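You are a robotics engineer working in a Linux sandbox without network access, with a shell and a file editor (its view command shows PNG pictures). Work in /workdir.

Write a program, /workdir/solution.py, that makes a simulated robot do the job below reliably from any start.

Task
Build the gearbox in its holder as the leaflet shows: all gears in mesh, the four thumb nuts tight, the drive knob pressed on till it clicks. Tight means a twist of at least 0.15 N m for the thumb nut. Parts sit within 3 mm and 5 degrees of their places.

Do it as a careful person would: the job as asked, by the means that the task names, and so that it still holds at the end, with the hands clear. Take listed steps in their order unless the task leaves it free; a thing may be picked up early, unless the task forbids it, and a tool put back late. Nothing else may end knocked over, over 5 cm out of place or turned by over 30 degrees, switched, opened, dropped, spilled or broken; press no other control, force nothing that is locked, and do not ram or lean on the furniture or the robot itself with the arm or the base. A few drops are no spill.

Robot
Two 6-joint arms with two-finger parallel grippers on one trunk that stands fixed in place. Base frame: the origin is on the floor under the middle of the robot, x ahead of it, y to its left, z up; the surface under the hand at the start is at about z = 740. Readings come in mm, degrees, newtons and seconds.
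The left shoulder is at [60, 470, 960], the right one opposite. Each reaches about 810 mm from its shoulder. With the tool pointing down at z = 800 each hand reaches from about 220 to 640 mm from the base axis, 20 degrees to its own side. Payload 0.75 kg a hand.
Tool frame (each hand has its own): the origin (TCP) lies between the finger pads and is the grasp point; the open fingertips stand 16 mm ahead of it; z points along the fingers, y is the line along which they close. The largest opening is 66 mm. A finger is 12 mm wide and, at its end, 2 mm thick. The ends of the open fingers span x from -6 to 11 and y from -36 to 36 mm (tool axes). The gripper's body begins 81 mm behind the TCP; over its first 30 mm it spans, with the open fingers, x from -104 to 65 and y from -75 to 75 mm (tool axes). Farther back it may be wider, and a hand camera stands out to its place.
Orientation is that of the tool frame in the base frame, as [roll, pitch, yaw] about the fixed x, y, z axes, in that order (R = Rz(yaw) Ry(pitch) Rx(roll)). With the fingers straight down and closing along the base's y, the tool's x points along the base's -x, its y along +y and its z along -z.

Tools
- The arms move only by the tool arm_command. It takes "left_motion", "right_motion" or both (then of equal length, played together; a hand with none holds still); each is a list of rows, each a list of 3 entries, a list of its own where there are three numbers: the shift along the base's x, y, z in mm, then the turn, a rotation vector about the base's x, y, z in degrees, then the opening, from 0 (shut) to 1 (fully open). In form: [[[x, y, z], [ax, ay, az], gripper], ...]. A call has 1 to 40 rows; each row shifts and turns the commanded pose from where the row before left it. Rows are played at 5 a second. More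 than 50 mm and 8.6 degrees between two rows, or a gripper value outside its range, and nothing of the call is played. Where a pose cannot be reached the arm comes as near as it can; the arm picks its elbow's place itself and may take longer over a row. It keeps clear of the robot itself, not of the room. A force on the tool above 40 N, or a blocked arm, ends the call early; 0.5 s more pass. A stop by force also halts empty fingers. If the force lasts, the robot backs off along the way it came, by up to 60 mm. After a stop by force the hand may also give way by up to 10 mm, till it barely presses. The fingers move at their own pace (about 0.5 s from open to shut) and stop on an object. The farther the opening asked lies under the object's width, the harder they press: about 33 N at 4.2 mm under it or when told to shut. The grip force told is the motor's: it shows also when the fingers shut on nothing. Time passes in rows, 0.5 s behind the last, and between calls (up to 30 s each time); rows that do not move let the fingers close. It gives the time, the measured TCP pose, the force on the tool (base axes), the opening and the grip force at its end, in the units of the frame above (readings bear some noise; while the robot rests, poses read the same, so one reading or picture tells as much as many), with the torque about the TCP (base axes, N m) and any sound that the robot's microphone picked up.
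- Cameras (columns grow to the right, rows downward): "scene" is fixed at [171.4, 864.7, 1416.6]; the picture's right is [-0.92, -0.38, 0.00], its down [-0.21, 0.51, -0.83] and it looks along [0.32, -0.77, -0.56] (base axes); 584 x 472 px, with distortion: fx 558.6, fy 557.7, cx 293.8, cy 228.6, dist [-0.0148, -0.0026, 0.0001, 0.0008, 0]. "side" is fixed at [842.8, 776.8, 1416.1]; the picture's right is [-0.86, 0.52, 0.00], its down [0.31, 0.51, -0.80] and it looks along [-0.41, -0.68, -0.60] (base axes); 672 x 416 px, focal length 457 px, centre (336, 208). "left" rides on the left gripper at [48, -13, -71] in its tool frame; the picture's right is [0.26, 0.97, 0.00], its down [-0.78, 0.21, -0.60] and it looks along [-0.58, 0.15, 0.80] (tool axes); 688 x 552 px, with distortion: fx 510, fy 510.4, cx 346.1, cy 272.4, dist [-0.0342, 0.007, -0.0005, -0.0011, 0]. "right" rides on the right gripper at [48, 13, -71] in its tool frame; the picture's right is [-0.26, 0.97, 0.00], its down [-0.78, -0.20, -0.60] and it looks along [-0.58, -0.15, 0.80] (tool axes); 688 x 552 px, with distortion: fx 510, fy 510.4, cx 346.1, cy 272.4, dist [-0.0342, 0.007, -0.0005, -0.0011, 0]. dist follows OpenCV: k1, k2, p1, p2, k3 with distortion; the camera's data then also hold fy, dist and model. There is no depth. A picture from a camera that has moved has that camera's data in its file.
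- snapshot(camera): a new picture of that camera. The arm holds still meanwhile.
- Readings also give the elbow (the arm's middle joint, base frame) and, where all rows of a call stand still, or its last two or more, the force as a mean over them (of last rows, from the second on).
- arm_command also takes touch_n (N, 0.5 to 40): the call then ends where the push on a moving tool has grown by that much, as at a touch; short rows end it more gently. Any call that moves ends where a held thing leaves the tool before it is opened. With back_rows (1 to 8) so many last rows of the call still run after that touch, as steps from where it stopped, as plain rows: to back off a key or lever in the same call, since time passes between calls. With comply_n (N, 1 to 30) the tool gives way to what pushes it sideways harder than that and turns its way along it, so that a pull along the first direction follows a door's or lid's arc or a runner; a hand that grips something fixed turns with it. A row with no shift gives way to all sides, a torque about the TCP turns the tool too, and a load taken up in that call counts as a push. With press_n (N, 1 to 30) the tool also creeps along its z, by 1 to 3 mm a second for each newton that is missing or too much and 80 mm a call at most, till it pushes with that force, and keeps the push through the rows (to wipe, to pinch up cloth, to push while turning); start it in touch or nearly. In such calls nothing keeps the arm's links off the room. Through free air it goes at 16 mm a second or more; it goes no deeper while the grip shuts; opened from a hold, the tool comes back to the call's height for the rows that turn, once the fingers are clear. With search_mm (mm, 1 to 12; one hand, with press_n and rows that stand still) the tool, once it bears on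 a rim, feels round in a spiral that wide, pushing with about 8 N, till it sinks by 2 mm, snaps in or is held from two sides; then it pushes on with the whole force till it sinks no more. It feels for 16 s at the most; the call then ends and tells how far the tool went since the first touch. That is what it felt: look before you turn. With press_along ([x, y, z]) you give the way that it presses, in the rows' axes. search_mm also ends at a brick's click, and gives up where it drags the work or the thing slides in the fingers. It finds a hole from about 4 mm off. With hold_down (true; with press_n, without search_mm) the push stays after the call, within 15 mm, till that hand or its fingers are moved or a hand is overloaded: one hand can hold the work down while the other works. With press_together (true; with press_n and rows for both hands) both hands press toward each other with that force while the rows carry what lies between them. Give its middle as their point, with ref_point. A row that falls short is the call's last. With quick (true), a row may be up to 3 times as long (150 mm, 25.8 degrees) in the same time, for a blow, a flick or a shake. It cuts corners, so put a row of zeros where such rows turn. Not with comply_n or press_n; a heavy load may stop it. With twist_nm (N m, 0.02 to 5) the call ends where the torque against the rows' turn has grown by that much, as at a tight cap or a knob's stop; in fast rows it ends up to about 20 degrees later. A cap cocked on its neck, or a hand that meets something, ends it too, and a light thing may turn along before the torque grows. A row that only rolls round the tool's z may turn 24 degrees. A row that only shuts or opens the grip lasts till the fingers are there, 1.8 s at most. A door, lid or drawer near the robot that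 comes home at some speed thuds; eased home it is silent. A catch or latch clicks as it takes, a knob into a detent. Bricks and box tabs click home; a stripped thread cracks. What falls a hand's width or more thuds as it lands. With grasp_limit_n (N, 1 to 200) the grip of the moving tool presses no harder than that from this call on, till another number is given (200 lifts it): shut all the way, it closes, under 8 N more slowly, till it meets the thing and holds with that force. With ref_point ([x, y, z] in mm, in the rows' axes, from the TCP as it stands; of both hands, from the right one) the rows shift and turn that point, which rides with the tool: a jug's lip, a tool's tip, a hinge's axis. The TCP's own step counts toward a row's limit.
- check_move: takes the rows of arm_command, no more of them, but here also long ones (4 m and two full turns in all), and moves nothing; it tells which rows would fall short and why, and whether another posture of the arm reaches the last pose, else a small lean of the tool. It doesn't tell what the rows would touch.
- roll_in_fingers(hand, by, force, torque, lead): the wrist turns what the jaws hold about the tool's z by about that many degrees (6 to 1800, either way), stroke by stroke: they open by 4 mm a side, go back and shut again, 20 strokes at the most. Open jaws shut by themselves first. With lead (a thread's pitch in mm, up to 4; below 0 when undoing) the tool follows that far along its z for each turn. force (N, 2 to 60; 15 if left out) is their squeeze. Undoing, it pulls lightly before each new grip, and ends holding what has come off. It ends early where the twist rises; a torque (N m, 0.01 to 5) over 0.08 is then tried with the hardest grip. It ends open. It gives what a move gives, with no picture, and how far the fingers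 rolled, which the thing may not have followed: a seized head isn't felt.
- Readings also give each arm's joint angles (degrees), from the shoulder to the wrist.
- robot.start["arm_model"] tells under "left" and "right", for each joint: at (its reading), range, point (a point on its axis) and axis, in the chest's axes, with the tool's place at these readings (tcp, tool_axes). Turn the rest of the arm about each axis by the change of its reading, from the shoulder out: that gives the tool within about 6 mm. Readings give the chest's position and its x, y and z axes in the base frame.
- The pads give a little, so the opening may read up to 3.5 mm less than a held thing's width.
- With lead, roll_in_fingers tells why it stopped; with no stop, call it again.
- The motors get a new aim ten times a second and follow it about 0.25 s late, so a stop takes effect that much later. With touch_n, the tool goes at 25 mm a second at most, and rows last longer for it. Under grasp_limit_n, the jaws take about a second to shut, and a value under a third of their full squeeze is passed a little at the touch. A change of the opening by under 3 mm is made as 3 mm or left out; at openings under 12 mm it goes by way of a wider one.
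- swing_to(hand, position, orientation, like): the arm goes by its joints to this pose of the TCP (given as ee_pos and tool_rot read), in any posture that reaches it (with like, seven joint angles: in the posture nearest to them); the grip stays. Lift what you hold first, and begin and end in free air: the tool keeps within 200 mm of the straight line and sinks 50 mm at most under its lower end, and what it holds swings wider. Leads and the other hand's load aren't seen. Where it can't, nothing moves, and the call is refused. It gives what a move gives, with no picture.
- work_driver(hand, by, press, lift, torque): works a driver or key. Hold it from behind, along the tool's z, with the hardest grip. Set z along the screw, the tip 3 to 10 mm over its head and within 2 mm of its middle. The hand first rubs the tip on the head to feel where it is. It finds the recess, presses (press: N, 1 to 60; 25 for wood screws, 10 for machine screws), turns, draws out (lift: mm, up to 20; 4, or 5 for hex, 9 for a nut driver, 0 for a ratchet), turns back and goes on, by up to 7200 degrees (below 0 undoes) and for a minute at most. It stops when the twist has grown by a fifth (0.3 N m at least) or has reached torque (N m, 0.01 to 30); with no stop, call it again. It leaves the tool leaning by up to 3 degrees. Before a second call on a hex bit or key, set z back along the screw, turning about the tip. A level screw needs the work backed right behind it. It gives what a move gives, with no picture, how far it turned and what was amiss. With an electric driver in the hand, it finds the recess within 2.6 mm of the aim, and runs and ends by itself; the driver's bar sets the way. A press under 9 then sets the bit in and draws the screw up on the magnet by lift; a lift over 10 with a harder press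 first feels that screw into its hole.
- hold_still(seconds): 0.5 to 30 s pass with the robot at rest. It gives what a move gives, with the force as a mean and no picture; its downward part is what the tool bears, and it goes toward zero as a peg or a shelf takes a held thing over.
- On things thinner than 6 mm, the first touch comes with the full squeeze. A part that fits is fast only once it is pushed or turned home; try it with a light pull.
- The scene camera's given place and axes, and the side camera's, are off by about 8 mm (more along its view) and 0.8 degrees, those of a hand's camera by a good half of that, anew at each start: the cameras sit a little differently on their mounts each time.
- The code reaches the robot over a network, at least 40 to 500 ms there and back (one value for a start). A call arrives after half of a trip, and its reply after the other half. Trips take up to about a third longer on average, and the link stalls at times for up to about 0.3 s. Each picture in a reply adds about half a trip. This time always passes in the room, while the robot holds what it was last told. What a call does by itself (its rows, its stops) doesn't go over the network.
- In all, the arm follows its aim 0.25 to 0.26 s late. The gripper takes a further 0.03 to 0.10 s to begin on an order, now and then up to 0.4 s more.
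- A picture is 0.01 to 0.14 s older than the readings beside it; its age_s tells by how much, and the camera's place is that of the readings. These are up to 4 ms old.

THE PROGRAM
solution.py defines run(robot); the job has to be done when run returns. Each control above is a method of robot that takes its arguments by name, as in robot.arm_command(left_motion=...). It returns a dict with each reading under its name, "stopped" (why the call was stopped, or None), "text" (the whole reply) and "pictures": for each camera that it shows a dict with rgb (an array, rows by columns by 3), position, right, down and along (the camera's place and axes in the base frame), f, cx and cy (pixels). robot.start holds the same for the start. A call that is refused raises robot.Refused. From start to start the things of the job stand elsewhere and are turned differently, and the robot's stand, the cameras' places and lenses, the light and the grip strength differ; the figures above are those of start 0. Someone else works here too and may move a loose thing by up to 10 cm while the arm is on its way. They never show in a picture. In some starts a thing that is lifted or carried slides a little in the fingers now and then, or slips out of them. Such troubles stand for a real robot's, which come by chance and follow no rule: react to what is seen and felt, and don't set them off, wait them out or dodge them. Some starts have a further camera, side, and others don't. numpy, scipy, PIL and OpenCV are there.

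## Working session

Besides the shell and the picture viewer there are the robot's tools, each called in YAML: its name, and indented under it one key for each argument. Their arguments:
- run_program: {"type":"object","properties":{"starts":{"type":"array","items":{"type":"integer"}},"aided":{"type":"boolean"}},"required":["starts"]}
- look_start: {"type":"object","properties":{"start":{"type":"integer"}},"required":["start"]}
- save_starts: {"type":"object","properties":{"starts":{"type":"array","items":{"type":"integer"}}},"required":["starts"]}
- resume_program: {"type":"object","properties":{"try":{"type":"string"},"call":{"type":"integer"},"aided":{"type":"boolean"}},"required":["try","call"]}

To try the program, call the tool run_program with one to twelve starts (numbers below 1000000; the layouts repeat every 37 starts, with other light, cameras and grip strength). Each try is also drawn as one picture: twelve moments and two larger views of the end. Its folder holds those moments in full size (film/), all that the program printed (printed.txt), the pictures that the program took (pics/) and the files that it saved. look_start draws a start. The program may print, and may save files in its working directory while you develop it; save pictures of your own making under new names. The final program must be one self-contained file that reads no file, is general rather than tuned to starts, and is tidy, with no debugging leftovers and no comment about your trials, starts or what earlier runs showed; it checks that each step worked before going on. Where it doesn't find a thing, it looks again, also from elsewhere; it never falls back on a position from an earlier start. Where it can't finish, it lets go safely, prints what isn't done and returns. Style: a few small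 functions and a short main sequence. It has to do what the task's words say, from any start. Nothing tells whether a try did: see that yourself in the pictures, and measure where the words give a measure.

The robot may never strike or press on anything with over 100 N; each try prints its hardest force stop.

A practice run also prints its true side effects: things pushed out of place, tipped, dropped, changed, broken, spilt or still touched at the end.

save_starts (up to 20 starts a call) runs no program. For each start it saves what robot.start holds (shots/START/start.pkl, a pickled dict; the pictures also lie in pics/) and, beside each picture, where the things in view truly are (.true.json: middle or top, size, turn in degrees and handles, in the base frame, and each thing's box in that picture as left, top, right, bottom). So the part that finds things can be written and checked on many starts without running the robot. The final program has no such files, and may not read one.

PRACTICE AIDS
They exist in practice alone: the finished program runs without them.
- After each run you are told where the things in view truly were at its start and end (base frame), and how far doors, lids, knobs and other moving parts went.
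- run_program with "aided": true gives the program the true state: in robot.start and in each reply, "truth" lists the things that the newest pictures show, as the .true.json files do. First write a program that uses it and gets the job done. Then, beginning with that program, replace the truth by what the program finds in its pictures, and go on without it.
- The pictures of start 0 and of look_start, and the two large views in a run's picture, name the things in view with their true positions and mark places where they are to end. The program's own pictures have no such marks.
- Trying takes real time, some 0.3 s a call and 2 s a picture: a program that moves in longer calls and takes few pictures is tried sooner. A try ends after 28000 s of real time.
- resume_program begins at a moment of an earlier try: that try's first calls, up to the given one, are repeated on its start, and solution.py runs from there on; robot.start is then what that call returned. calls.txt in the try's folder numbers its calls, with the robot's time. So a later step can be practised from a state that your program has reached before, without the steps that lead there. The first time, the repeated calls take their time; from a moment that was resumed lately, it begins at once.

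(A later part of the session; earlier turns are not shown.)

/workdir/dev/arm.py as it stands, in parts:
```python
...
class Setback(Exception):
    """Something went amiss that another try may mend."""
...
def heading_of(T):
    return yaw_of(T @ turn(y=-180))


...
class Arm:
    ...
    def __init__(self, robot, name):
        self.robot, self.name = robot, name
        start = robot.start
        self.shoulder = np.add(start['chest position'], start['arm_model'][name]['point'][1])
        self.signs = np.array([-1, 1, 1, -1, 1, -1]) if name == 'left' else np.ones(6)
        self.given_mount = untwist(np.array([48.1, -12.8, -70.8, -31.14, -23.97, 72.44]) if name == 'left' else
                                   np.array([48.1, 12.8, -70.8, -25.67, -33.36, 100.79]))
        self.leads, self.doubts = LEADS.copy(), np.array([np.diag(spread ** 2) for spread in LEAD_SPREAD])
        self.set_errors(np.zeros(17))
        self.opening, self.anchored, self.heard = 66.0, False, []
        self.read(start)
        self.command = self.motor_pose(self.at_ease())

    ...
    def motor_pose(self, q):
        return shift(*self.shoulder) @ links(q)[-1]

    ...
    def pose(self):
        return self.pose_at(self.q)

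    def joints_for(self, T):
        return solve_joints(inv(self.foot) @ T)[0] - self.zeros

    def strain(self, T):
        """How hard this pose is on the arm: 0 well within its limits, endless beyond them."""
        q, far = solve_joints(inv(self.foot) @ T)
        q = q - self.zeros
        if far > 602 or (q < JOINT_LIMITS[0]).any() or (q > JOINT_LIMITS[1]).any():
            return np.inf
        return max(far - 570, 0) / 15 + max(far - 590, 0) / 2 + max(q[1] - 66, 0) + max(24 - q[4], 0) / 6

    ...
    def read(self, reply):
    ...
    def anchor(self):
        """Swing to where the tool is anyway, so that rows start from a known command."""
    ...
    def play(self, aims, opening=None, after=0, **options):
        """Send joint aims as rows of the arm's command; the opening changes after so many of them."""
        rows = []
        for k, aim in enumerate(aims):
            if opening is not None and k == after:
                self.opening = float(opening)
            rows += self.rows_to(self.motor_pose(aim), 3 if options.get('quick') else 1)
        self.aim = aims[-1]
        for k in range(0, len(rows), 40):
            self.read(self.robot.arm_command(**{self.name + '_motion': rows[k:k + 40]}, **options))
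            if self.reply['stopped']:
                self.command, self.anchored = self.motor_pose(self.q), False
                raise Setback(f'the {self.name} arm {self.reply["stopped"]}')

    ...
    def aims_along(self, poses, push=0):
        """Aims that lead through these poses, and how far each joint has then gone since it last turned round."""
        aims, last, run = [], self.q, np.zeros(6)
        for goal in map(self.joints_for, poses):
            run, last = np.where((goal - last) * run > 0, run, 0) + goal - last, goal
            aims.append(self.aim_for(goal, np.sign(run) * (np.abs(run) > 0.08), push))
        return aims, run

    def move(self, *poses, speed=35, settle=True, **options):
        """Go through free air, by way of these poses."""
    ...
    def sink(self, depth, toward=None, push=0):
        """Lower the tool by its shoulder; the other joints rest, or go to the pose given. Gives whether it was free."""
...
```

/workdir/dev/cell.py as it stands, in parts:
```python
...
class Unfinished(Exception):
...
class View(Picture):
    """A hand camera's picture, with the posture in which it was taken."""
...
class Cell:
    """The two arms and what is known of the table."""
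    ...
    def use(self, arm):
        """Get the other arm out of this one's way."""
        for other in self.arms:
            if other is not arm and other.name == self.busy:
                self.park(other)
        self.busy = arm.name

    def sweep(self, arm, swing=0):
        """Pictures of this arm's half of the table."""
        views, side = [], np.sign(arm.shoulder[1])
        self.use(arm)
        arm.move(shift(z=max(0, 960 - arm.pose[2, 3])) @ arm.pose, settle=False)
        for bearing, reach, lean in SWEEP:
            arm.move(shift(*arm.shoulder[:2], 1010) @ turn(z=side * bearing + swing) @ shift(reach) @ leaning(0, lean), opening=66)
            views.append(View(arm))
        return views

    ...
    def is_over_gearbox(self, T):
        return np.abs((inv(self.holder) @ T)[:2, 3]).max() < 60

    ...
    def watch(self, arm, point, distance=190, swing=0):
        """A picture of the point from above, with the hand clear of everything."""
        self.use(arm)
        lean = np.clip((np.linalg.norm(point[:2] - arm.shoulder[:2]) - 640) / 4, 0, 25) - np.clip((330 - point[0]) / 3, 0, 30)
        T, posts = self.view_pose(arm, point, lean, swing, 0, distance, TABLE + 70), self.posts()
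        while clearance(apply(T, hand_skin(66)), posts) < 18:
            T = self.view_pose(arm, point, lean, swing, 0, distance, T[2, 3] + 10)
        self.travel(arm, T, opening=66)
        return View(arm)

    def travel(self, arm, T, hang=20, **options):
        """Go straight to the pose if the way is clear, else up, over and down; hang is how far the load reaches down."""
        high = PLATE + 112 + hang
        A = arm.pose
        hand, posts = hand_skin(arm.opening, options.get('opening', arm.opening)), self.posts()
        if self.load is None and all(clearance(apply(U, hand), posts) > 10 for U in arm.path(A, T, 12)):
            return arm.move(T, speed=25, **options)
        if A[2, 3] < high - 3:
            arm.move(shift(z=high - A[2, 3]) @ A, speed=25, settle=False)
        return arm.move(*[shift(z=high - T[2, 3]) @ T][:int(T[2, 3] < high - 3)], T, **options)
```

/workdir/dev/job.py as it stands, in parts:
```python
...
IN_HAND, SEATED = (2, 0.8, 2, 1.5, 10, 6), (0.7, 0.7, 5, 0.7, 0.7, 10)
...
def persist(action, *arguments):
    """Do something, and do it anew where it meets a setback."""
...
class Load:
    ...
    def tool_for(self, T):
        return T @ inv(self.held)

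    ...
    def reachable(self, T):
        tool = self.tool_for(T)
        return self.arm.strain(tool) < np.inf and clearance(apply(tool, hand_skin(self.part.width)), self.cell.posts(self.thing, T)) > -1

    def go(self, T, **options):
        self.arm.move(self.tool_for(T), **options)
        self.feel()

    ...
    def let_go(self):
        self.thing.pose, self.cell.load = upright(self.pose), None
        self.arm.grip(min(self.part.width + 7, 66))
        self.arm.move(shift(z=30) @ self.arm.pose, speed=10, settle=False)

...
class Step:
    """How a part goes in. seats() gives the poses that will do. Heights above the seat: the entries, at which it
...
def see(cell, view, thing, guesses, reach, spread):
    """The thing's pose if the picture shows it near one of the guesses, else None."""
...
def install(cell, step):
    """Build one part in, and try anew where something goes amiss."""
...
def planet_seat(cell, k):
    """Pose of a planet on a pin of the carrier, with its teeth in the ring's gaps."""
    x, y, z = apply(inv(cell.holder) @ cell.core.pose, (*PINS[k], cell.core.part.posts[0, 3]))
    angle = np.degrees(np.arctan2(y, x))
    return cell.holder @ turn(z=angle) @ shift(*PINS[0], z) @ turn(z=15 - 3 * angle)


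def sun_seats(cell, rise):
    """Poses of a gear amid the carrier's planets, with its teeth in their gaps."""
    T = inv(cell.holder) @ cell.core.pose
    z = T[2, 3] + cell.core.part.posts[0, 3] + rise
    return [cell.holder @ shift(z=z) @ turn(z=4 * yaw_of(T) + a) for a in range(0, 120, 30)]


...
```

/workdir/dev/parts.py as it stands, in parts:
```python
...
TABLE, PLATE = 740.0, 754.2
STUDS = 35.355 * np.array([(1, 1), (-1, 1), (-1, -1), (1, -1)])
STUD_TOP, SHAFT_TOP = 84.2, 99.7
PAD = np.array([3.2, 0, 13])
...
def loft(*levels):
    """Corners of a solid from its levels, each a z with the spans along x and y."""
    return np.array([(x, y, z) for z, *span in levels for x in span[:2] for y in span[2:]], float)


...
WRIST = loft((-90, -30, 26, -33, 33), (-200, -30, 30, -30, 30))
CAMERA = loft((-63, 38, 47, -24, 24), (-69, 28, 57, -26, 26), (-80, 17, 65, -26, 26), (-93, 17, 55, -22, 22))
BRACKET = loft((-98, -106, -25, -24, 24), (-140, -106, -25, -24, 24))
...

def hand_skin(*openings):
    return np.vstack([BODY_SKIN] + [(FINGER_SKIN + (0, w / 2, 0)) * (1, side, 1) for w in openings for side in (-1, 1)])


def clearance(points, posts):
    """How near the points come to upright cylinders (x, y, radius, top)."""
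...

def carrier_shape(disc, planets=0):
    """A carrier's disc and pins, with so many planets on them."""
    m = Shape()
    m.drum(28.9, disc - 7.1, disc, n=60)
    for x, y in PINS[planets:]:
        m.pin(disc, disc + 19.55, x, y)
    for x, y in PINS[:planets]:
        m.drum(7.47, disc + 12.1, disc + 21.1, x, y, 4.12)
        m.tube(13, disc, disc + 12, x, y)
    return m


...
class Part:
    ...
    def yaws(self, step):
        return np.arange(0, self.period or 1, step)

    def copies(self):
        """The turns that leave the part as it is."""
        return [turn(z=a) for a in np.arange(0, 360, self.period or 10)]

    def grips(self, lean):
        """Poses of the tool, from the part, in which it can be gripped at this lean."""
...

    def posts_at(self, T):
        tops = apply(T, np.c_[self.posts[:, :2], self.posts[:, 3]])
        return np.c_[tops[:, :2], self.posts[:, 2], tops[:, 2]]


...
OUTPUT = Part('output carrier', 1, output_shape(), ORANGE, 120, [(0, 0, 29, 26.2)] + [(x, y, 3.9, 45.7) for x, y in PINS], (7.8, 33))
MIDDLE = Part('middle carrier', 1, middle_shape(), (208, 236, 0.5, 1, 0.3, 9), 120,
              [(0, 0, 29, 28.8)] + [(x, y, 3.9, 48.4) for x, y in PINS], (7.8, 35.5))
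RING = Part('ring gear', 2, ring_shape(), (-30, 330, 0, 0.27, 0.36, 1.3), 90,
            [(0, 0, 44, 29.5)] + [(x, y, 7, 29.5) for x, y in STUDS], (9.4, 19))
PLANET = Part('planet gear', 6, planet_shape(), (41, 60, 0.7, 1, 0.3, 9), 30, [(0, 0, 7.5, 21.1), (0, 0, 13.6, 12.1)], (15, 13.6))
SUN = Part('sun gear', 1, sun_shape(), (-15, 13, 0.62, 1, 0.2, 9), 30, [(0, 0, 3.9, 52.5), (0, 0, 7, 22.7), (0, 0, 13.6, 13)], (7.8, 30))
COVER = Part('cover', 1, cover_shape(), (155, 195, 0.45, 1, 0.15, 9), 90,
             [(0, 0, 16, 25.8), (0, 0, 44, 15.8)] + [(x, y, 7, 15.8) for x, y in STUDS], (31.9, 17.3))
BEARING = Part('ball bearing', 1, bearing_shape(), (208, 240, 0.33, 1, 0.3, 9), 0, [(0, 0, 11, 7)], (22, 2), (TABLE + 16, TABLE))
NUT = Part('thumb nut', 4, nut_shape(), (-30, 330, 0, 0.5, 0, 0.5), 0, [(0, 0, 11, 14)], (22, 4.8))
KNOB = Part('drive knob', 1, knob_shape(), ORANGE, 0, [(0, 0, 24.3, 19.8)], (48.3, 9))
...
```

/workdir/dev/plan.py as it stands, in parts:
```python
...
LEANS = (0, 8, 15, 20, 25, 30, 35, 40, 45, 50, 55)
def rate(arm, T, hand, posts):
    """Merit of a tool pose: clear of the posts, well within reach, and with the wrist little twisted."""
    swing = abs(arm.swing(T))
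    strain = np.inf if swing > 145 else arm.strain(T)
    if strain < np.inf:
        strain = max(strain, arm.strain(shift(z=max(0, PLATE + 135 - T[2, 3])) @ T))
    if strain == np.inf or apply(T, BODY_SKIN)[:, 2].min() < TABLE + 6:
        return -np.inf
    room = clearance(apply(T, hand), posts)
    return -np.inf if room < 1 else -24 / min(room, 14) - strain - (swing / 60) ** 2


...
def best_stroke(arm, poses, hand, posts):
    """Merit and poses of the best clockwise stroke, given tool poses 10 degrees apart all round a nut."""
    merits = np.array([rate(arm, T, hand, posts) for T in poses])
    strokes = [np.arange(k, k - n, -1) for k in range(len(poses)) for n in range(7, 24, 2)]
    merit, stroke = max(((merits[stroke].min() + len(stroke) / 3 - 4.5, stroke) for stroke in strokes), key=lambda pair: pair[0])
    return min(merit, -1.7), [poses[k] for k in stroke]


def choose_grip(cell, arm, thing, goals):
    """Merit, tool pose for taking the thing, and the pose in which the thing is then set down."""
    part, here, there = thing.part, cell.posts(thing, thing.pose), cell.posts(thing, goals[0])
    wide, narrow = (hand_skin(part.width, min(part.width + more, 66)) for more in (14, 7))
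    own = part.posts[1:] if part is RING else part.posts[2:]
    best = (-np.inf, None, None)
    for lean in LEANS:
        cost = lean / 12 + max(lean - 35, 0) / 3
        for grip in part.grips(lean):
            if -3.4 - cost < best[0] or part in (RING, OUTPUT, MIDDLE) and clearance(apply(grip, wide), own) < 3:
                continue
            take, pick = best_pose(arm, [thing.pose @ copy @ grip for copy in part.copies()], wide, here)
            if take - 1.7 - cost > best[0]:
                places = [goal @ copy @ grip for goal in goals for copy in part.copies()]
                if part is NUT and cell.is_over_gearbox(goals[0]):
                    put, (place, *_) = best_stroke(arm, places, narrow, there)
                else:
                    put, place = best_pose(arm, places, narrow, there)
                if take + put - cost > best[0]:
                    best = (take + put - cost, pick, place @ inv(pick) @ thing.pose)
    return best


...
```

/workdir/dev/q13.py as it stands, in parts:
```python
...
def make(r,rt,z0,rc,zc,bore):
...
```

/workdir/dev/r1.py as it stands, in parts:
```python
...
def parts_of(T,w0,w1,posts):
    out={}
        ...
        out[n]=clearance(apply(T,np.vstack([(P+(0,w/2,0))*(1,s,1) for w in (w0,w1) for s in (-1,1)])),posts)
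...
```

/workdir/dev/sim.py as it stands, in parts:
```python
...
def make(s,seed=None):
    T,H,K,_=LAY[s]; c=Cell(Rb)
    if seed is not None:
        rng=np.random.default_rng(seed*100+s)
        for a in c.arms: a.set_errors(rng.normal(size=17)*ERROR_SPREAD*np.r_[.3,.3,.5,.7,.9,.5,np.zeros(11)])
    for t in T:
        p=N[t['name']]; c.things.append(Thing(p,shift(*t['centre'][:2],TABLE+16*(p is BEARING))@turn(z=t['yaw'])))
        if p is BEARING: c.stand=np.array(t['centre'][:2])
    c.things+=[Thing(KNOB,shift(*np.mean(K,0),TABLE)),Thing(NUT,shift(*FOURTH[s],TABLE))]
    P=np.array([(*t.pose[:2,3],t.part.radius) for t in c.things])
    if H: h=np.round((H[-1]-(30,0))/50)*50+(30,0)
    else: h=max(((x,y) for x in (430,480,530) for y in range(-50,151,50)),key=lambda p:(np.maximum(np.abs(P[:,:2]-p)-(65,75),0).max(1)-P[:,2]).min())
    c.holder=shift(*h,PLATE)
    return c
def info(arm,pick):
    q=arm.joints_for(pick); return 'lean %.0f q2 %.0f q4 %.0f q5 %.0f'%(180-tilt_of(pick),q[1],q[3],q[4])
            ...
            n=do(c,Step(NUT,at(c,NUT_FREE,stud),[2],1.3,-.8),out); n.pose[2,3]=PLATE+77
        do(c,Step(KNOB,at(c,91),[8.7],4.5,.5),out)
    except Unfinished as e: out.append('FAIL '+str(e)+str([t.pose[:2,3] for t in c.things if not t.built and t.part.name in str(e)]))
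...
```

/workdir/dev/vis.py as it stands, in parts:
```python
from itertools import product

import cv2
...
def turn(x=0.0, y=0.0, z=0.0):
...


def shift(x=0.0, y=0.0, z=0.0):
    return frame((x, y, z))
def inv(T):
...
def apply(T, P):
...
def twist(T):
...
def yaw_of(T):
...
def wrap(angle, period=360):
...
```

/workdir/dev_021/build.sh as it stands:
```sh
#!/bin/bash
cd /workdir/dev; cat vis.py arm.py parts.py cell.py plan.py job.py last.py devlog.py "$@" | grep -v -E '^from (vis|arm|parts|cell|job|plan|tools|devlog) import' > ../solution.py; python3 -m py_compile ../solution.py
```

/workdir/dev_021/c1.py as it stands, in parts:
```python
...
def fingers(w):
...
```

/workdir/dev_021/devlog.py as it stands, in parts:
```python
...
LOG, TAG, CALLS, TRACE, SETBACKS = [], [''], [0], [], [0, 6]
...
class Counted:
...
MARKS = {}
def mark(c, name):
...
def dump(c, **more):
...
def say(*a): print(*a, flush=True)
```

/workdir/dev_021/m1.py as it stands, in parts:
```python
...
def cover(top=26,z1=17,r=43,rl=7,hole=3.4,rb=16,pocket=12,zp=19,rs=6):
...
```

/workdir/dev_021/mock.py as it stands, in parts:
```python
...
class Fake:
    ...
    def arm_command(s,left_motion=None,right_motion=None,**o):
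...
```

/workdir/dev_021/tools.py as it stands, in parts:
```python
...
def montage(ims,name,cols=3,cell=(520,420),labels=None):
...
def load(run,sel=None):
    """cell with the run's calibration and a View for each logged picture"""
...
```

```bash
cd /workdir/dev; cp last.py old1/last_021.py; cat > last.py <<'E'
from job import *

NUT_FREE, NUT_NEARLY_HOME, KNOB_HOME, PITCH, TIGHT = 82.2, 77.3, 91, 1.0, 0.2
CROSSWISE = STUDS[[0, 2, 1, 3]]


def row_angle(T):
    """How far a row may turn the hand round an upright axis: the more it leans, the less."""
    return min(20, 5 / max(np.hypot(*T[:2, 2]), 0.01))


def about(axis, angle):
    return shift(*axis) @ turn(z=angle) @ shift(*-axis)


def turn_nut(arm, axis, by, **options):
    """Turn what the hand holds clockwise round the upright through axis, bearing down a little; gives whether it got there."""
    start, n = arm.pose, int(by / row_angle(arm.pose)) + 1
    poses = [about(axis, -a) @ shift(z=-PITCH * a / 360) @ start for a in by * np.arange(1, n + 1) / n]
    with suppress(Setback):
        arm.play(arm.aims_along(poses, push=3)[0], quick=True, **options)
    say('  turned %d' % by, twist(inv(poses[-1]) @ arm.pose), 'z %.1f' % (apply(arm.pose, PAD)[2] - PLATE), 'w', arm.width, arm.reply[arm.name + '_grip_force'], arm.reply[arm.name + '_contact_force'], arm.moment, 'felt %.2f' % twist_felt(arm), 't', arm.reply['time'])  # dev
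    return not arm.reply['stopped'] and np.linalg.norm(apply(arm.pose, PAD) - apply(poses[-1], PAD)) < 4


def twist_felt(arm):
    """The twist (N m) against a clockwise turn, less what the wrist's own friction adds at this lean."""
    return arm.moment[2] - 0.03 - 0.15 * (1 - arm.pose[2, 2] ** 2)


def start_thread(load):
    """Give a nut that sits on the tip of its stud a first turn, and let go."""
    arm, axis = load.arm, load.pose[:3, 3]
    hand, posts = hand_skin(NUT.width, NUT.width + 7), load.cell.posts(load.thing, load.pose)
    room = next((a for a in range(10, 240, 10) if rate(arm, about(axis, -a) @ arm.pose, hand, posts) < -20), 240)
    turn_nut(arm, axis, max(room - 10, 20))
    load.let_go()


class Stroke:
    """The poses in which one arm turns a nut, from the first grip to the last."""

    def __init__(self, cell, nut, stud):
        self.cell, self.nut, self.axis = cell, nut, apply(cell.holder, (*stud, 0))
        hand, posts = hand_skin(NUT.width, NUT.width + 14), cell.posts(nut, nut.pose)
        ways = [(*best_stroke(arm, [shift(*self.axis + (0, 0, NUT_NEARLY_HOME)) @ copy @ NUT.grips(lean)[0] for copy in NUT.copies()],
                              hand, posts), lean, arm) for arm in cell.arms for lean in LEANS]
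        merit, self.poses, lean, self.arm = max(ways, key=lambda way: way[0] + len(way[1]) / 3 - way[2] / 12)
        if merit == -np.inf:
            raise Unfinished('no hand can turn a thumb nut')
        self.angle = 10 * len(self.poses) - 10
        say('  strokes', self.arm.name, 'merit %.1f' % merit, lean, self.angle)  # dev

    @property
    def level(self):
        return self.nut.pose[2, 3] - PLATE

    @property
    def first(self):
        return shift(z=self.level - NUT_NEARLY_HOME) @ self.poses[0]

    def do(self, work):
        """Come to the nut, work on it, and leave it with open fingers."""
        self.cell.use(self.arm)
        self.cell.travel(self.arm, shift(z=24) @ self.first, opening=NUT.width + 14)
        try:
            self.arm.move(self.first, speed=6)
            self.look()
            work(self)
        finally:
            self.arm.grip(NUT.width + 14)
            self.arm.move(shift(z=30) @ self.arm.pose, speed=10, settle=False)

    def look(self):
        """See how far down the nut is."""
        guesses = [shift(*self.axis[:2], self.nut.pose[2, 3] + z) for z in (0, 3, -3)]
        T = see(self.cell, View(self.arm), self.nut, guesses, 12, SEATED)
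        if T is None:
            raise Setback('it is not on its stud')
        self.nut.pose = shift(*self.axis[:2], T[2, 3])
        say('  nut at %.2f' % self.level, twist(inv(self.first) @ self.arm.pose))  # dev

    def grip(self, force):
        self.arm.grip(0, grasp_limit_n=force)
        if not 0.8 * NUT.width < self.arm.width < 1.2 * NUT.width:
            raise Setback('the fingers do not close on it')

    def go_back(self):
        """Open the fingers and take them back to the first grip."""
        arm = self.arm
        arm.grip(NUT.width + 14)
        arm.anchor()
        back = wrap(heading_of(self.first) - heading_of(arm.pose) - 150) + 150
        angles = np.linspace(-back, 0, int(abs(back) / (1.2 * row_angle(arm.pose))) + 2)[1:]
        aims = arm.aims_along([about(self.axis, a) @ self.first for a in angles])[0]
        arm.play(aims + aims[-1:], quick=True)
        if np.linalg.norm(apply(arm.pose, PAD) - apply(self.first, PAD)) > 3.5:
            arm.move(self.first, speed=5)


def run_down(stroke):
    """Spin a nut down till it is just short of the cover."""
    idle = 0
    while stroke.level > NUT_NEARLY_HOME + 0.15:
        before, turned, smooth = stroke.level, 0, True
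        while smooth and turned < 500 and stroke.level > NUT_NEARLY_HOME + 0.1:
            by = min(stroke.angle, 360 * (stroke.level - NUT_NEARLY_HOME) / PITCH)
            stroke.grip(15)
            smooth, turned = turn_nut(stroke.arm, stroke.axis, by, twist_nm=0.2), turned + by
            stroke.nut.pose[2, 3] -= PITCH * by / 360 * smooth
            stroke.go_back()
        stroke.look()
        idle = idle + 1 if before - stroke.level < 0.3 else 0
        if idle and stroke.level < NUT_NEARLY_HOME + 1:
            return
        if idle > 2:
            raise Setback('it does not run down its thread')


def tighten(stroke):
    """Turn a nut on in short steps till the wrist has twice felt that it is tight."""
    tight, turned = 0, 0
    while turned < 1200:
        stroke.grip(200)
        for _ in range(stroke.angle // 20):
            smooth, turned = turn_nut(stroke.arm, stroke.axis, 20), turned + 20
            tight += (twist_felt(stroke.arm) > TIGHT) + (twist_felt(stroke.arm) > 1.6 * TIGHT)
            if tight >= 2 or not smooth:
                break
        stroke.go_back()
        if tight >= 2:
            stroke.look()
            if stroke.level < NUT_NEARLY_HOME + 0.3:
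                return
            tight = 0
    raise Unfinished('a thumb nut does not get tight')


def has_clicked(arm):
    return any('snap' in sound or 'click' in sound for sound in arm.heard)


def press_home(load):
    """Push the knob down its shaft, harder and harder, till it clicks; then let go."""
    arm = load.arm
    for push in 3 * (10, 16, 21, 25, 29, 33, 0):
        if has_clicked(arm):
            return load.let_go()
        with suppress(Setback):
            if push:
                arm.sink(1.5, push=push)
            else:
                arm.grip(KNOB.width + 7)
                arm.move(load.tool_for(shift(*load.cell.core.pose[:2, 3], PLATE + KNOB_HOME + 1) @ turn(z=yaw_of(load.pose))), speed=5)
                arm.grip(0)
        say('  press', push, twist(inv(load.cell.holder) @ load.pose), arm.reply[arm.name + '_contact_force'], arm.width)  # dev
    load.let_go()
    raise Unfinished('the drive knob does not click home')


def at(cell, z, place=(0, 0)):
    """The seat at this height over the base plate."""
    return lambda: [cell.holder @ shift(*place, z)]


def handy(seats):
    """Those seats of a carrier in which no pin stands on the far side, where a hand could hardly reach it."""
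    return [seat for seat in seats if abs(wrap(yaw_of(seat) - 60, 120)) < 22]


def stack(cell):
    """The leaflet's steps up to the nuts, in their order."""
    planets = [Step(PLANET, lambda k=k: [planet_seat(cell, k)], [19.5], 7) for k in range(3)]
    return [Step(OUTPUT, lambda: handy(cell.holder @ shift(z=-8.6) @ turn(z=a) for a in range(0, 120, 15)), [8.6], 3.5, 1),
            Step(RING, at(cell, 0), [STUD_TOP], STUD_TOP - 6), *planets,
            Step(MIDDLE, lambda: handy(sun_seats(cell, 1)), [11.1], 5),
            Step(RING, at(cell, 30), [STUD_TOP - 30], STUD_TOP - 36), *planets,
            Step(SUN, lambda: sun_seats(cell, 0), [12.1], 6),
            Step(COVER, at(cell, 60), [SHAFT_TOP - 60, STUD_TOP - 60], 18),
            Step(BEARING, at(cell, 79), [SHAFT_TOP - 79], 8, 5)]


def screw_on(cell, stud):
    """Put a nut on a stud and spin it down; where it drops off again, begin anew."""
    step = Step(NUT, at(cell, NUT_FREE, stud), [STUD_TOP - NUT_FREE], 1.3, -0.8, start_thread)
    nut = install(cell, step)
    for _ in range(4):
        stroke = Stroke(cell, nut, stud)
        try:
            stroke.do(run_down)
            return stroke
        except Setback as trouble:
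            print(f'{NUT.name}: {trouble}')
            if not persist(is_seated, cell, stroke.arm, nut, step):
                nut = install(cell, step)
    raise Unfinished('a thumb nut does not run down its thread')


def fasten(cell):
    """Spin all four nuts down, tighten them crosswise, and go over them once more."""
    nuts = [screw_on(cell, stud).nut for stud in CROSSWISE]
    mark(cell, 'down')  # dev
    for nut, stud in 2 * list(zip(nuts, CROSSWISE))[::-1]:
        persist(Stroke(cell, nut, stud).do, tighten)
        mark(cell, 'tight %d %d' % tuple(np.sign(stud)))  # dev


def withdraw(cell):
    """Set down what is held, let go, and take both hands clear."""
    with suppress(Setback):
        persist(put_away, cell)
    for arm in cell.arms:
        with suppress(Setback):
            if arm.name == cell.busy:
                arm.grip(min(arm.width + 7, 66))
                persist(cell.park, arm)


def run(robot):
    robot = Counted(robot)  # dev
    cell = Cell(robot)
    try:
        persist(survey, cell)
        for step in stack(cell):
            install(cell, step)
        fasten(cell)
        install(cell, Step(KNOB, at(cell, KNOB_HOME), [SHAFT_TOP - KNOB_HOME], 4.5, 0.5, press_home))
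        print('The gearbox is built.')
    except (Unfinished, Setback) as trouble:
        print(f'Not done: {trouble}.')
    finally:  # dev
        dump(cell)  # dev
    withdraw(cell)
    say('== end', SETBACKS[0], 'setbacks;', [k for k in MARKS if 'setb' not in k][-1])  # dev
E
python3 - <<'E'
import re
def sub(f,a,b):
    s=open(f).read(); assert s.count(a)==1,(f,a,s.count(a)); open(f,'w').write(s.replace(a,b))
sub('vis.py','from itertools import product\n','from contextlib import suppress\nfrom itertools import product\n')
sub('parts.py','''    def posts_at(self, T):''','''    def canted_grips(self, lean):
        """Grips with one finger lower than the other: they do to move a small part out of a corner."""
        if self not in (NUT, PLANET):
            return []
        cant, aside, rise = (15, 0, 1.2) if self is NUT else (20, 2.3, -1.2)
        rolls = [shift(0, -side * aside, self.tips + rise) @ turn(x=side * cant) @ shift(z=-self.tips) for side in (-1, 1)]
        return [turn(z=a) @ roll @ self.grips(lean)[0] for roll in rolls for a in self.yaws(10)]

    def posts_at(self, T):''')
sub('plan.py','''    for lean in LEANS:
        cost = lean / 12 + max(lean - 35, 0) / 3
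        for grip in part.grips(lean):''','''    for canted, lean in product((False,) if cell.is_over_gearbox(goals[0]) else (False, True), LEANS):
        cost = lean / 12 + max(lean - 35, 0) / 3 + 7 * canted
        for grip in part.canted_grips(lean) if canted else part.grips(lean):''')
sub('arm.py','''            self.read(self.robot.arm_command(**{self.name + '_motion': rows[k:k + 40]}, **options))
            if self.reply['stopped']:
                self.command, self.anchored = self.motor_pose(self.q), False
                raise Setback(f'the {self.name} arm {self.reply["stopped"]}')''','''            self.read(self.robot.arm_command(**{self.name + '_motion': rows[k:k + 40]}, **options))
            if self.reply['stopped']:
                self.command, self.anchored = self.motor_pose(self.q), False
                raise Setback(f'the {self.name} arm {self.reply["stopped"]}')''')
E
./build.sh; sed -i "s/do(c,Step(KNOB,at(c,91)/do(c,Step(KNOB,at(c,91)/" sim.py; sed -i "s/def info(arm,pick):/def info(arm,pick):\n    if abs(pick[2,1])>.1: return 'CANT lean %.0f'%(180-tilt_of(pick))/" sim.py
(timeout 560 python3 sim.py "[16,28,4,6,9,0,8]" > s0.txt & timeout 560 python3 sim.py "[31,3,15,22,34,36,25]" > s1.txt; wait; cat s0.txt s1.txt)
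```

```text
16 [530. 100.] 53s pla->(321,-298) -3 r lean 0 q2 19 q4 -0 q5 32/59 | pla->(599,-265) -4 r lean 8 q2 53 q4 -0 q5 58/46 | cov->(582,-61) -6 r lean 30 q2 58 q4 2 q5 36/25 | bal->(389,-246) -3 r lean 0 q2 29 q4 0 q5 43/58 | FAIL no way was found to take the thumb nut to its place[array([642.,  86.])]
28 [480.  50.] 27s thu->(580,41) -20 l CANT lean 33/25
4 [530.   0.] 27s rin->(536,299) -3 l lean 0 q2 44 q4 0 q5 58/48 | cov(477,-218) -9 r lean 35 q2 32 q4 -75 q5 19/45 | thu->(460,110) -3 l lean 0 q2 52 q4 0 q5 63/63
6 [530.   0.] 22s rin->(432,262) -3 l lean 0 q2 32 q4 0 q5 46/48
9 [530.   0.] 25s rin->(388,368) -4 l lean 0 q2 23 q4 -0 q5 38/54 | rin(569,267) -11 l lean 30 q2 37 q4 37 q5 21/59 | thu->(332,267) -3 l lean 0 q2 24 q4 -0 q5 34/63
0 [530.  50.] 20s pla->(535,-428) -3 r lean 0 q2 40 q4 -0 q5 53/64 | cov(647,-388) -10 r lean 35 q2 43 q4 25 q5 16/45
8 [530. 100.] 22s pla->(635,-156) -6 r lean 30 q2 57 q4 11 q5 35/24 | bal->(387,-258) -3 r lean 0 q2 28 q4 0 q5 42/63 | dri->(523,-235) -3 r lean 0 q2 48 q4 0 q5 60/65
31 [530. 100.] 31s pla->(654,50) -24 l CANT lean 44/34 | pla->(636,-213) -5 r lean 20 q2 57 q4 2 q5 48/30 | cov->(565,-48) -6 r lean 30 q2 56 q4 3 q5 35/24 | bal->(502,-215) -3 r lean 0 q2 46 q4 -0 q5 59/63
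3 [480.  50.] 23s thu->(634,37) -14 l lean 40 q2 69 q4 -3 q5 31/24 | thu->(583,30) -26 r lean 55 q2 67 q4 68 q5 19/40
15 [530.   0.] 31s mid->(629,2) -17 l lean 50 q2 66 q4 -50 q5 36/26 | rin->(405,233) -3 l lean 0 q2 31 q4 0 q5 45/46 | rin(366,180) -14 r lean 40 q2 65 q4 -29 q5 37/50 | cov(490,-224) -8 r lean 35 q2 33 q4 -72 q5 19/45
22 [530.  50.] 25s pla->(671,-68) -14 r lean 45 q2 69 q4 -1 q5 25/24 | thu->(619,-41) -9 r lean 40 q2 65 q4 17 q5 29/25 | thu->(510,-250) -3 r lean 0 q2 45 q4 0 q5 56/63
34 [480. -50.] 27s rin(342,202) -13 l lean 35 q2 38 q4 -41 q5 59/62 | thu->(498,100) -4 l lean 8 q2 54 q4 0 q5 56/49
36 [530.  50.] 18s rin(602,324) -11 l lean 30 q2 39 q4 -28 q5 20/54 | pla->(641,-45) -11 r lean 45 q2 65 q4 4 q5 21/27 | FAIL no way was found to take the planet gear to its place[array([642.,  38.])]
25 [480.  50.] 25s pla->(579,55) -14 l lean 50 q2 66 q4 -58 q5 52/27
```

```bash
cd /workdir/dev; cat > r3.py <<'E'
import sys; A=sys.argv[1:]; sys.argv=sys.argv[:1]
exec(open('r1.py').read().split("if __name__=='__main__':\n for")[0])
for s,xy in eval(A[0]):
    c=make(s); th=min(c.things,key=lambda t:np.linalg.norm(t.pose[:2,3]-xy)); p=th.part; posts=c.posts(th,th.pose)
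    print('layout',s,c.holder[:2,3],p.name,th.pose[:2,3],[(t.part.name[:3],t.pose[:2,3].round()) for t in c.things if t is not th and np.linalg.norm(t.pose[:2,3]-xy)<130])
    for more,cant in product((14,9),(15,20,25,30)):
        best=[]; aside,rise=(0,1.2) if p is NUT else (2.3,-1.2)
        hand=hand_skin(p.width,p.width+more)
        for arm in c.arms:
            for lean in range(10,61,5):
                for side in (-1,1):
                    gg=shift(0, -side * aside, p.tips + rise) @ turn(x=side * cant) @ shift(z=-p.tips)@p.grips(lean)[0]
                    for a in range(0,360,5):
                        T=shift(*th.pose[:3,3])@turn(z=a)@gg; m=rate(arm,T,hand,posts)
                        if m>-np.inf: best.append((m,arm,T,lean,side*cant,a,clearance(apply(T,hand),posts)))
        best.sort(key=lambda b:-b[0])
        for m,arm,T,lean,tilt,a,cl in best[:1]: print('  ',more,'%.1f'%m,arm.name,'lean',lean,'tilt',tilt,'head',a,arm.joints_for(T).round(),'strain %.1f room %.1f'%(arm.strain(T),cl),len(best),parts_of(T,p.width,p.width+more,posts))
        if not best: print('  ',more,cant,'none')
E
(python3 r3.py "[(16,(642,86)),(3,(583,30))]" > o1.txt &  python3 r3.py "[(36,(642,38)),(31,(654,50))]" > o2.txt; wait; cat o1.txt o2.txt | sed 's/np.float64//g')
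```

```text
layout 16 [530. 100.] thumb nut [642.  86.] []
   14 15 none
   14 20 none
   14 25 none
   14 -18.8 left lean 10 tilt -30 head 25 [-31.  68.  38. -11.  44. -52.] strain 3.6 room 2.0 1 {'fing': (8.9), 'knuck': (8.7), 'wrist': (2.0), 'cam': (3.7)}
   9 15 none
   9 20 none
   9 25 none
   9 -18.8 left lean 10 tilt -30 head 25 [-31.  68.  38. -11.  44. -52.] strain 3.6 room 2.0 1 {'fing': (8.9), 'knuck': (9.6), 'wrist': (2.0), 'cam': (3.7)}
layout 3 [480.  50.] thumb nut [583.  30.] [('thu', array([634.,  37.]))]
   14 -7.4 left lean 35 tilt -15 head 305 [-33.  68.  40. -34.  47.  36.] strain 3.2 room 5.7 1 {'rail': (5.7), 'cam': (7.5)}
   14 -8.6 left lean 35 tilt -20 head 310 [-32.  68.  42. -38.  46.  33.] strain 2.6 room 4.0 1 {'rail': (7.6), 'cam': (4.0)}
   14 -13.9 left lean 40 tilt -25 head 310 [-31.  66.  48. -51.  42.  42.] strain 0.6 room 1.8 3 {'fing': (9.6), 'rail': (1.8), 'cam': (5.8)}
   14 -8.8 left lean 35 tilt -30 head 315 [-30.  69.  42. -47.  48.  32.] strain 3.9 room 4.9 3 {'cam': (4.9)}
   9 -7.4 left lean 35 tilt -15 head 305 [-33.  68.  40. -34.  47.  36.] strain 3.2 room 5.7 1 {'rail': (5.7), 'cam': (7.5)}
   9 -8.6 left lean 35 tilt -20 head 310 [-32.  68.  42. -38.  46.  33.] strain 2.6 room 4.0 2 {'rail': (7.6), 'cam': (4.0)}
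   9 -13.9 left lean 40 tilt -25 head 310 [-31.  66.  48. -51.  42.  42.] strain 0.6 room 1.8 3 {'fing': (9.8), 'rail': (1.8), 'cam': (5.8)}
   9 -8.8 left lean 35 tilt -30 head 315 [-30.  69.  42. -47.  48.  32.] strain 3.9 room 4.9 4 {'cam': (4.9)}
layout 36 [530.  50.] planet gear [642.  38.] [('pla', array([641., -45.]))]
   14 15 none
   14 20 none
   14 25 none
   14 30 none
   9 15 none
   9 20 none
   9 25 none
   9 30 none
layout 31 [530. 100.] planet gear [654.  50.] []
   14 15 none
   14 20 none
   14 25 none
   14 30 none
   9 15 none
   9 20 none
   9 25 none
   9 30 none
```

```bash
cd /workdir/dev; cat > r4.py <<'E'
import pickle,cv2,numpy as np,sys
from tools import *
ims=[]
for s in (16,36,24,28):
    d=pickle.load(open(f'/workdir/shots/{s}/start.pkl','rb'))
    ims.append(np.ascontiguousarray(d['pictures']['scene']['rgb']))
montage(ims,'a',2,(760,610),[16,36,24,28])
L=pickle.load(open('layouts.pkl','rb'))
for s in (16,36,24,28): print(s,L[s][1])
E
python3 r4.py
```

```text
16 [array([529.,  99.]), array([529., 103.])]
36 [array([529.,  49.]), array([530.,  52.])]
24 []
28 [array([480.,  48.]), array([480.,  50.])]
```

View /workdir/pics/a.png

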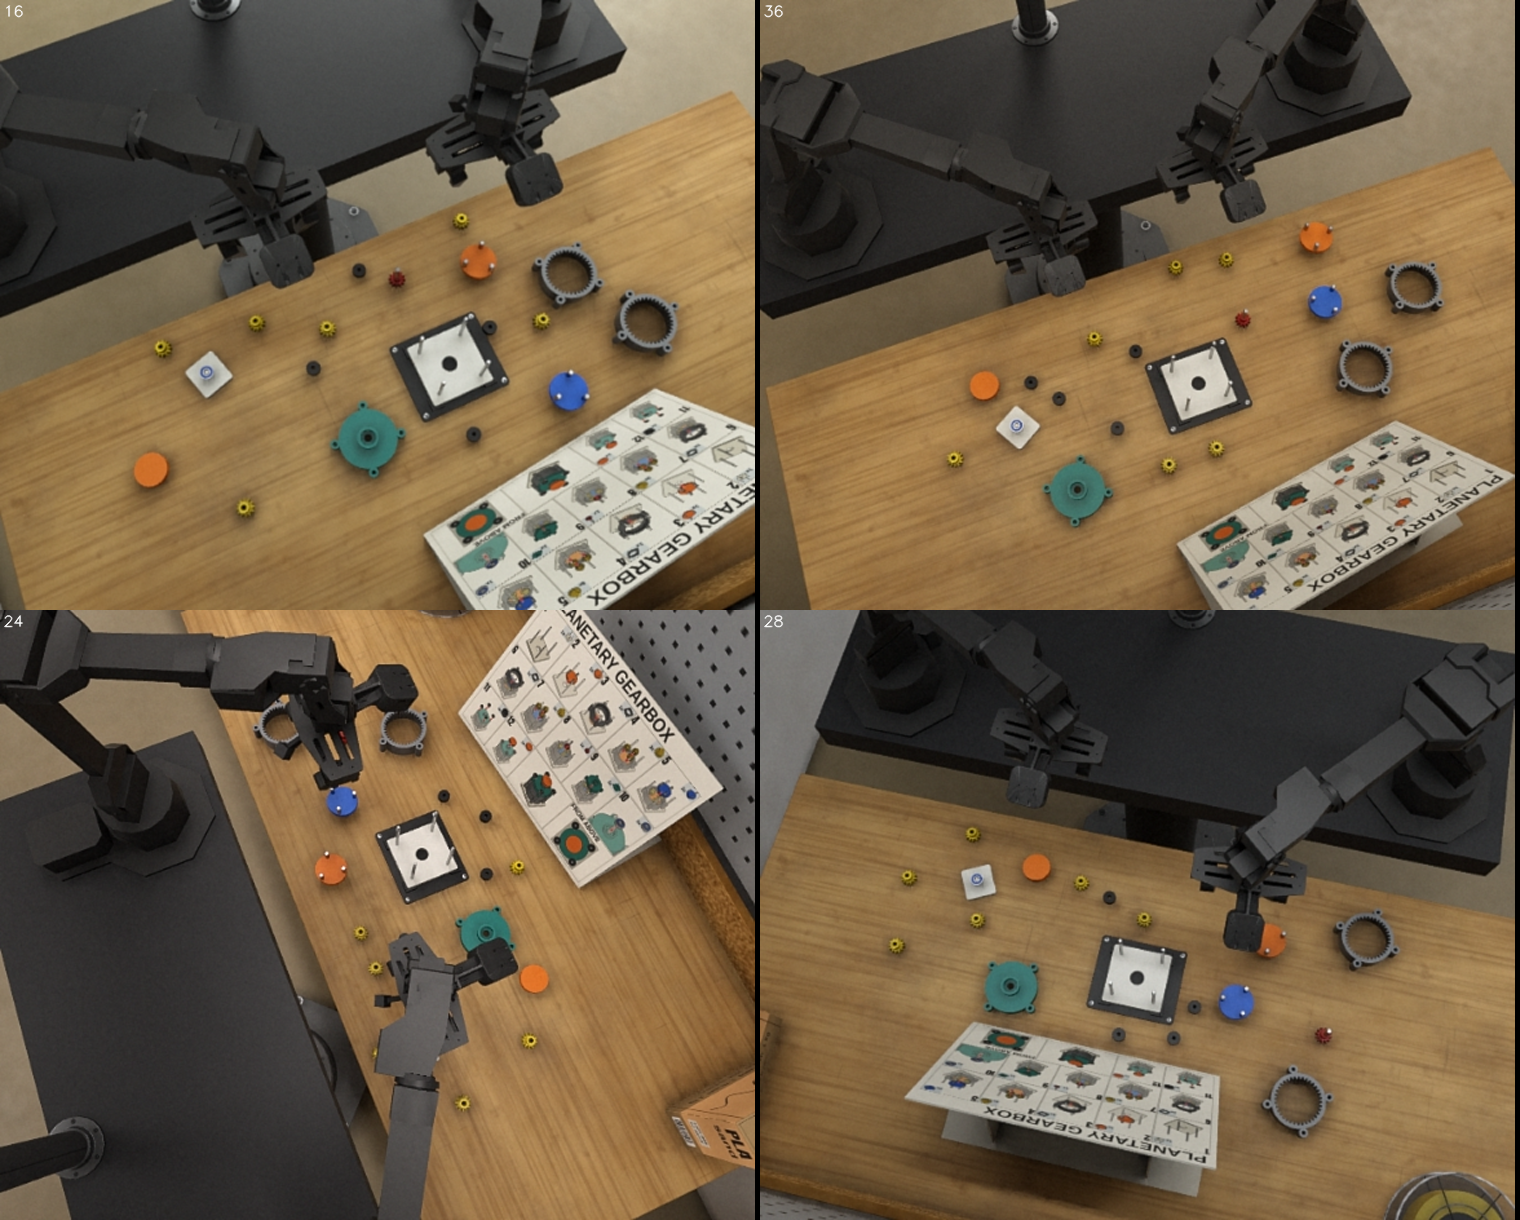

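```bash
cd /workdir/dev; cat > ed.py <<'E'
def sub(f,a,b,n=1):
    s=open(f).read(); assert s.count(a)==n,(f,a,s.count(a)); open(f,'w').write(s.replace(a,b))
E
python3 - <<'E'
from ed import sub
sub('parts.py','CAMERA = loft((-63, 38, 47, -24, 24), (-69, 28, 57, -26, 26), (-80, 17, 65, -26, 26), (-93, 17, 55, -22, 22))','CAMERA = loft((-63, 38, 47, 2, 24), (-69, 28, 57, 0, 26), (-80, 17, 65, 0, 26), (-93, 17, 55, -4, 22))')
sub('parts.py','''def hand_skin(*openings):
''','''def hand_skin(*openings):
    """Points on the right hand, with its fingers at each of these openings; the left hand is its mirror image."""
''')
sub('parts.py','''def carrier_shape(''','''def room_for(arm, T, hand, posts):
    return clearance(apply(T, hand * (1, -arm.side, 1)), posts)


def carrier_shape(''')
sub('arm.py',"        self.signs = np.array([-1, 1, 1, -1, 1, -1]) if name == 'left' else np.ones(6)\n","        self.side = 1 if name == 'left' else -1\n        self.signs = np.array([-self.side, 1, 1, -self.side, 1, -self.side])\n")
sub('cell.py',"views, side = [], np.sign(arm.shoulder[1])","views = []")
sub('cell.py',"turn(z=side * bearing + swing)","turn(z=arm.side * bearing + swing)")
sub('cell.py',"clearance(apply(T, hand_skin(66)), posts) < 18","room_for(arm, T, hand_skin(66), posts) < 18")
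sub('cell.py',"clearance(apply(U, hand), posts) > 10","room_for(arm, U, hand, posts) > 10")
sub('plan.py',"room = clearance(apply(T, hand), posts)","room = room_for(arm, T, hand, posts)")
sub('job.py',"clearance(apply(tool, hand_skin(self.part.width)), self.cell.posts(self.thing, T)) > -1","room_for(self.arm, tool, hand_skin(self.part.width), self.cell.posts(self.thing, T)) > -1")
sub('r3.py','clearance(apply(T,hand),posts)','room_for(arm,T,hand,posts)')
sub('r3.py','product((14,9),(15,20,25,30))','product((14,),(15,20,25,30,40))')
sub('sim.py',"    if H: h=","    if s==24: h=(480,300)\n    elif H: h=")
E
./build.sh; (python3 r3.py "[(16,(642,86)),(3,(583,30))]" > o1.txt &  python3 r3.py "[(36,(642,38)),(31,(654,50))]" > o2.txt; wait; cat o1.txt o2.txt | sed 's/np.float64//g'); python3 -c "
import pickle;L=pickle.load(open('layouts.pkl','rb'))
print([(t['name'][:3],[round(v) for v in t['centre'][:2]]) for t in L[24][0]]); print({s:[h.tolist() for h in L[s][1]] for s in L} if isinstance(L,dict) else [(s,[h.tolist() for h in l[1]]) for s,l in enumerate(L)])"
```

```text
layout 16 [530. 100.] thumb nut [642.  86.] []
   14 15 none
   14 -10.5 left lean 25 tilt -20 head 355 [-32.  68.  38.  -7.  43. -27.] strain 3.2 room 4.8 2 {'wrist': (4.8), 'cam': (-1.7)}
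   14 -10.3 left lean 20 tilt -25 head 5 [-31.  68.  38. -10.  43. -35.] strain 3.6 room 5.6 3 {'wrist': (5.6), 'cam': (-2.4)}
   14 -8.4 left lean 20 tilt -30 head 5 [-30.  66.  44. -18.  37. -29.] strain 0.7 room 3.6 4 {'wrist': (5.5), 'cam': (-1.9)}
   14 -16.3 left lean 10 tilt -40 head 25 [-29.  63.  53. -30.  28. -36.] strain 0.0 room 1.6 1 {'fing': (4.0), 'knuck': (1.7), 'wrist': (1.6), 'cam': (-2.3)}
layout 3 [480.  50.] thumb nut [583.  30.] [('thu', array([634.,  37.]))]
   14 -7.1 left lean 25 tilt -15 head 345 [-39.  65.  43.  -3.  43. -26.] strain 0.9 room 5.4 3 {'fing': (5.7), 'knuck': (6.2), 'rail': (5.4), 'wrist': (6.2), 'cam': (-2.1)}
   14 -8.3 left lean 20 tilt -20 head 355 [-38.  66.  40.  -6.  46. -34.] strain 1.5 room 6.9 5 {'wrist': (6.9), 'cam': (-1.7)}
   14 -7.6 left lean 20 tilt -25 head 355 [-37.  64.  46. -14.  40. -28.] strain 0.5 room 3.9 9 {'wrist': (6.6), 'cam': (-1.8)}
   14 -4.8 left lean 10 tilt -30 head 10 [-36.  66.  44. -19.  43. -38.] strain 0.8 room 8.9 9 {'wrist': (9.7), 'cam': (-1.9)}
   14 -8.0 right lean 25 tilt 40 head 5 [39. 68. 44. 33. 27. 19.] strain 3.1 room 5.5 10 {'fing': (9.5), 'rail': (6.1), 'cam': (5.5)}
layout 36 [530.  50.] planet gear [642.  38.] [('pla', array([641., -45.]))]
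   14 15 none
   14 20 none
   14 25 none
   14 30 none
   14 40 none
layout 31 [530. 100.] planet gear [654.  50.] []
   14 15 none
   14 20 none
   14 25 none
   14 30 none
   14 -21.3 left lean 30 tilt -40 head 355 [-30.  68.  44. -41.  27.  -6.] strain 3.1 room 1.3 2 {'wrist': (1.3), 'cam': (7.9)}
[('out', [314, 284]), ('mid', [382, 400]), ('sun', [439, 534]), ('rin', [334, 596]), ('pla', [634, 160]), ('pla', [320, 88]), ('pla', [367, -177]), ('rin', [548, 497]), ('pla', [320, 157]), ('pla', [514, -129]), ('pla', [269, -49]), ('gea', [524, 68]), ('bal', [330, -75]), ('thu', [622, 275]), ('thu', [567, 343]), ('thu', [575, 170])]
{0: [[531.0, 50.0], [530.0, 48.0]], 1: [[480.0, 50.0], [478.0, 50.0]], 2: [[480.0, 134.0], [479.0, 150.0]], 3: [[480.0, 49.0], [485.0, 47.0]], 4: [[530.0, 3.0], [531.0, -1.0]], 5: [[479.0, 50.0], [479.0, 51.0]], 6: [[530.0, 1.0], [532.0, -1.0]], 7: [[431.0, 99.0]], 8: [[531.0, 100.0], [530.0, 100.0]], 9: [[531.0, -0.0], [530.0, 1.0]], 10: [[529.0, 101.0], [530.0, 102.0]], 11: [[481.0, -49.0], [475.0, -54.0]], 12: [[531.0, 99.0], [529.0, 101.0]], 13: [[530.0, 149.0], [531.0, 150.0]], 14: [[529.0, 101.0], [531.0, 100.0]], 15: [[530.0, -1.0], [528.0, 2.0]], 16: [[529.0, 99.0], [529.0, 103.0]], 17: [[479.0, 149.0], [481.0, 149.0]], 18: [[479.0, 50.0], [484.0, 40.0]], 19: [[481.0, 149.0], [481.0, 151.0]], 20: [[486.0, 29.0], [481.0, 49.0]], 21: [[478.0, -1.0]], 22: [[531.0, 49.0], [530.0, 52.0]], 23: [[480.0, 148.0], [200.0, 128.0], [478.0, 151.0]], 24: [], 25: [[503.0, 68.0], [479.0, 51.0]], 26: [[531.0, -49.0], [529.0, -50.0]], 27: [[431.0, 99.0], [430.0, 101.0]], 28: [[480.0, 48.0], [480.0, 50.0]], 29: [[203.0, -87.0], [481.0, 150.0]], 30: [[481.0, 0.0], [481.0, 1.0]], 31: [[530.0, 101.0], [531.0, 99.0]], 32: [], 33: [[482.0, -49.0], [479.0, -49.0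]], 34: [[495.0, -62.0]], 35: [[479.0, 48.0], [481.0, 50.0]], 36: [[529.0, 49.0], [530.0, 52.0]]}
```

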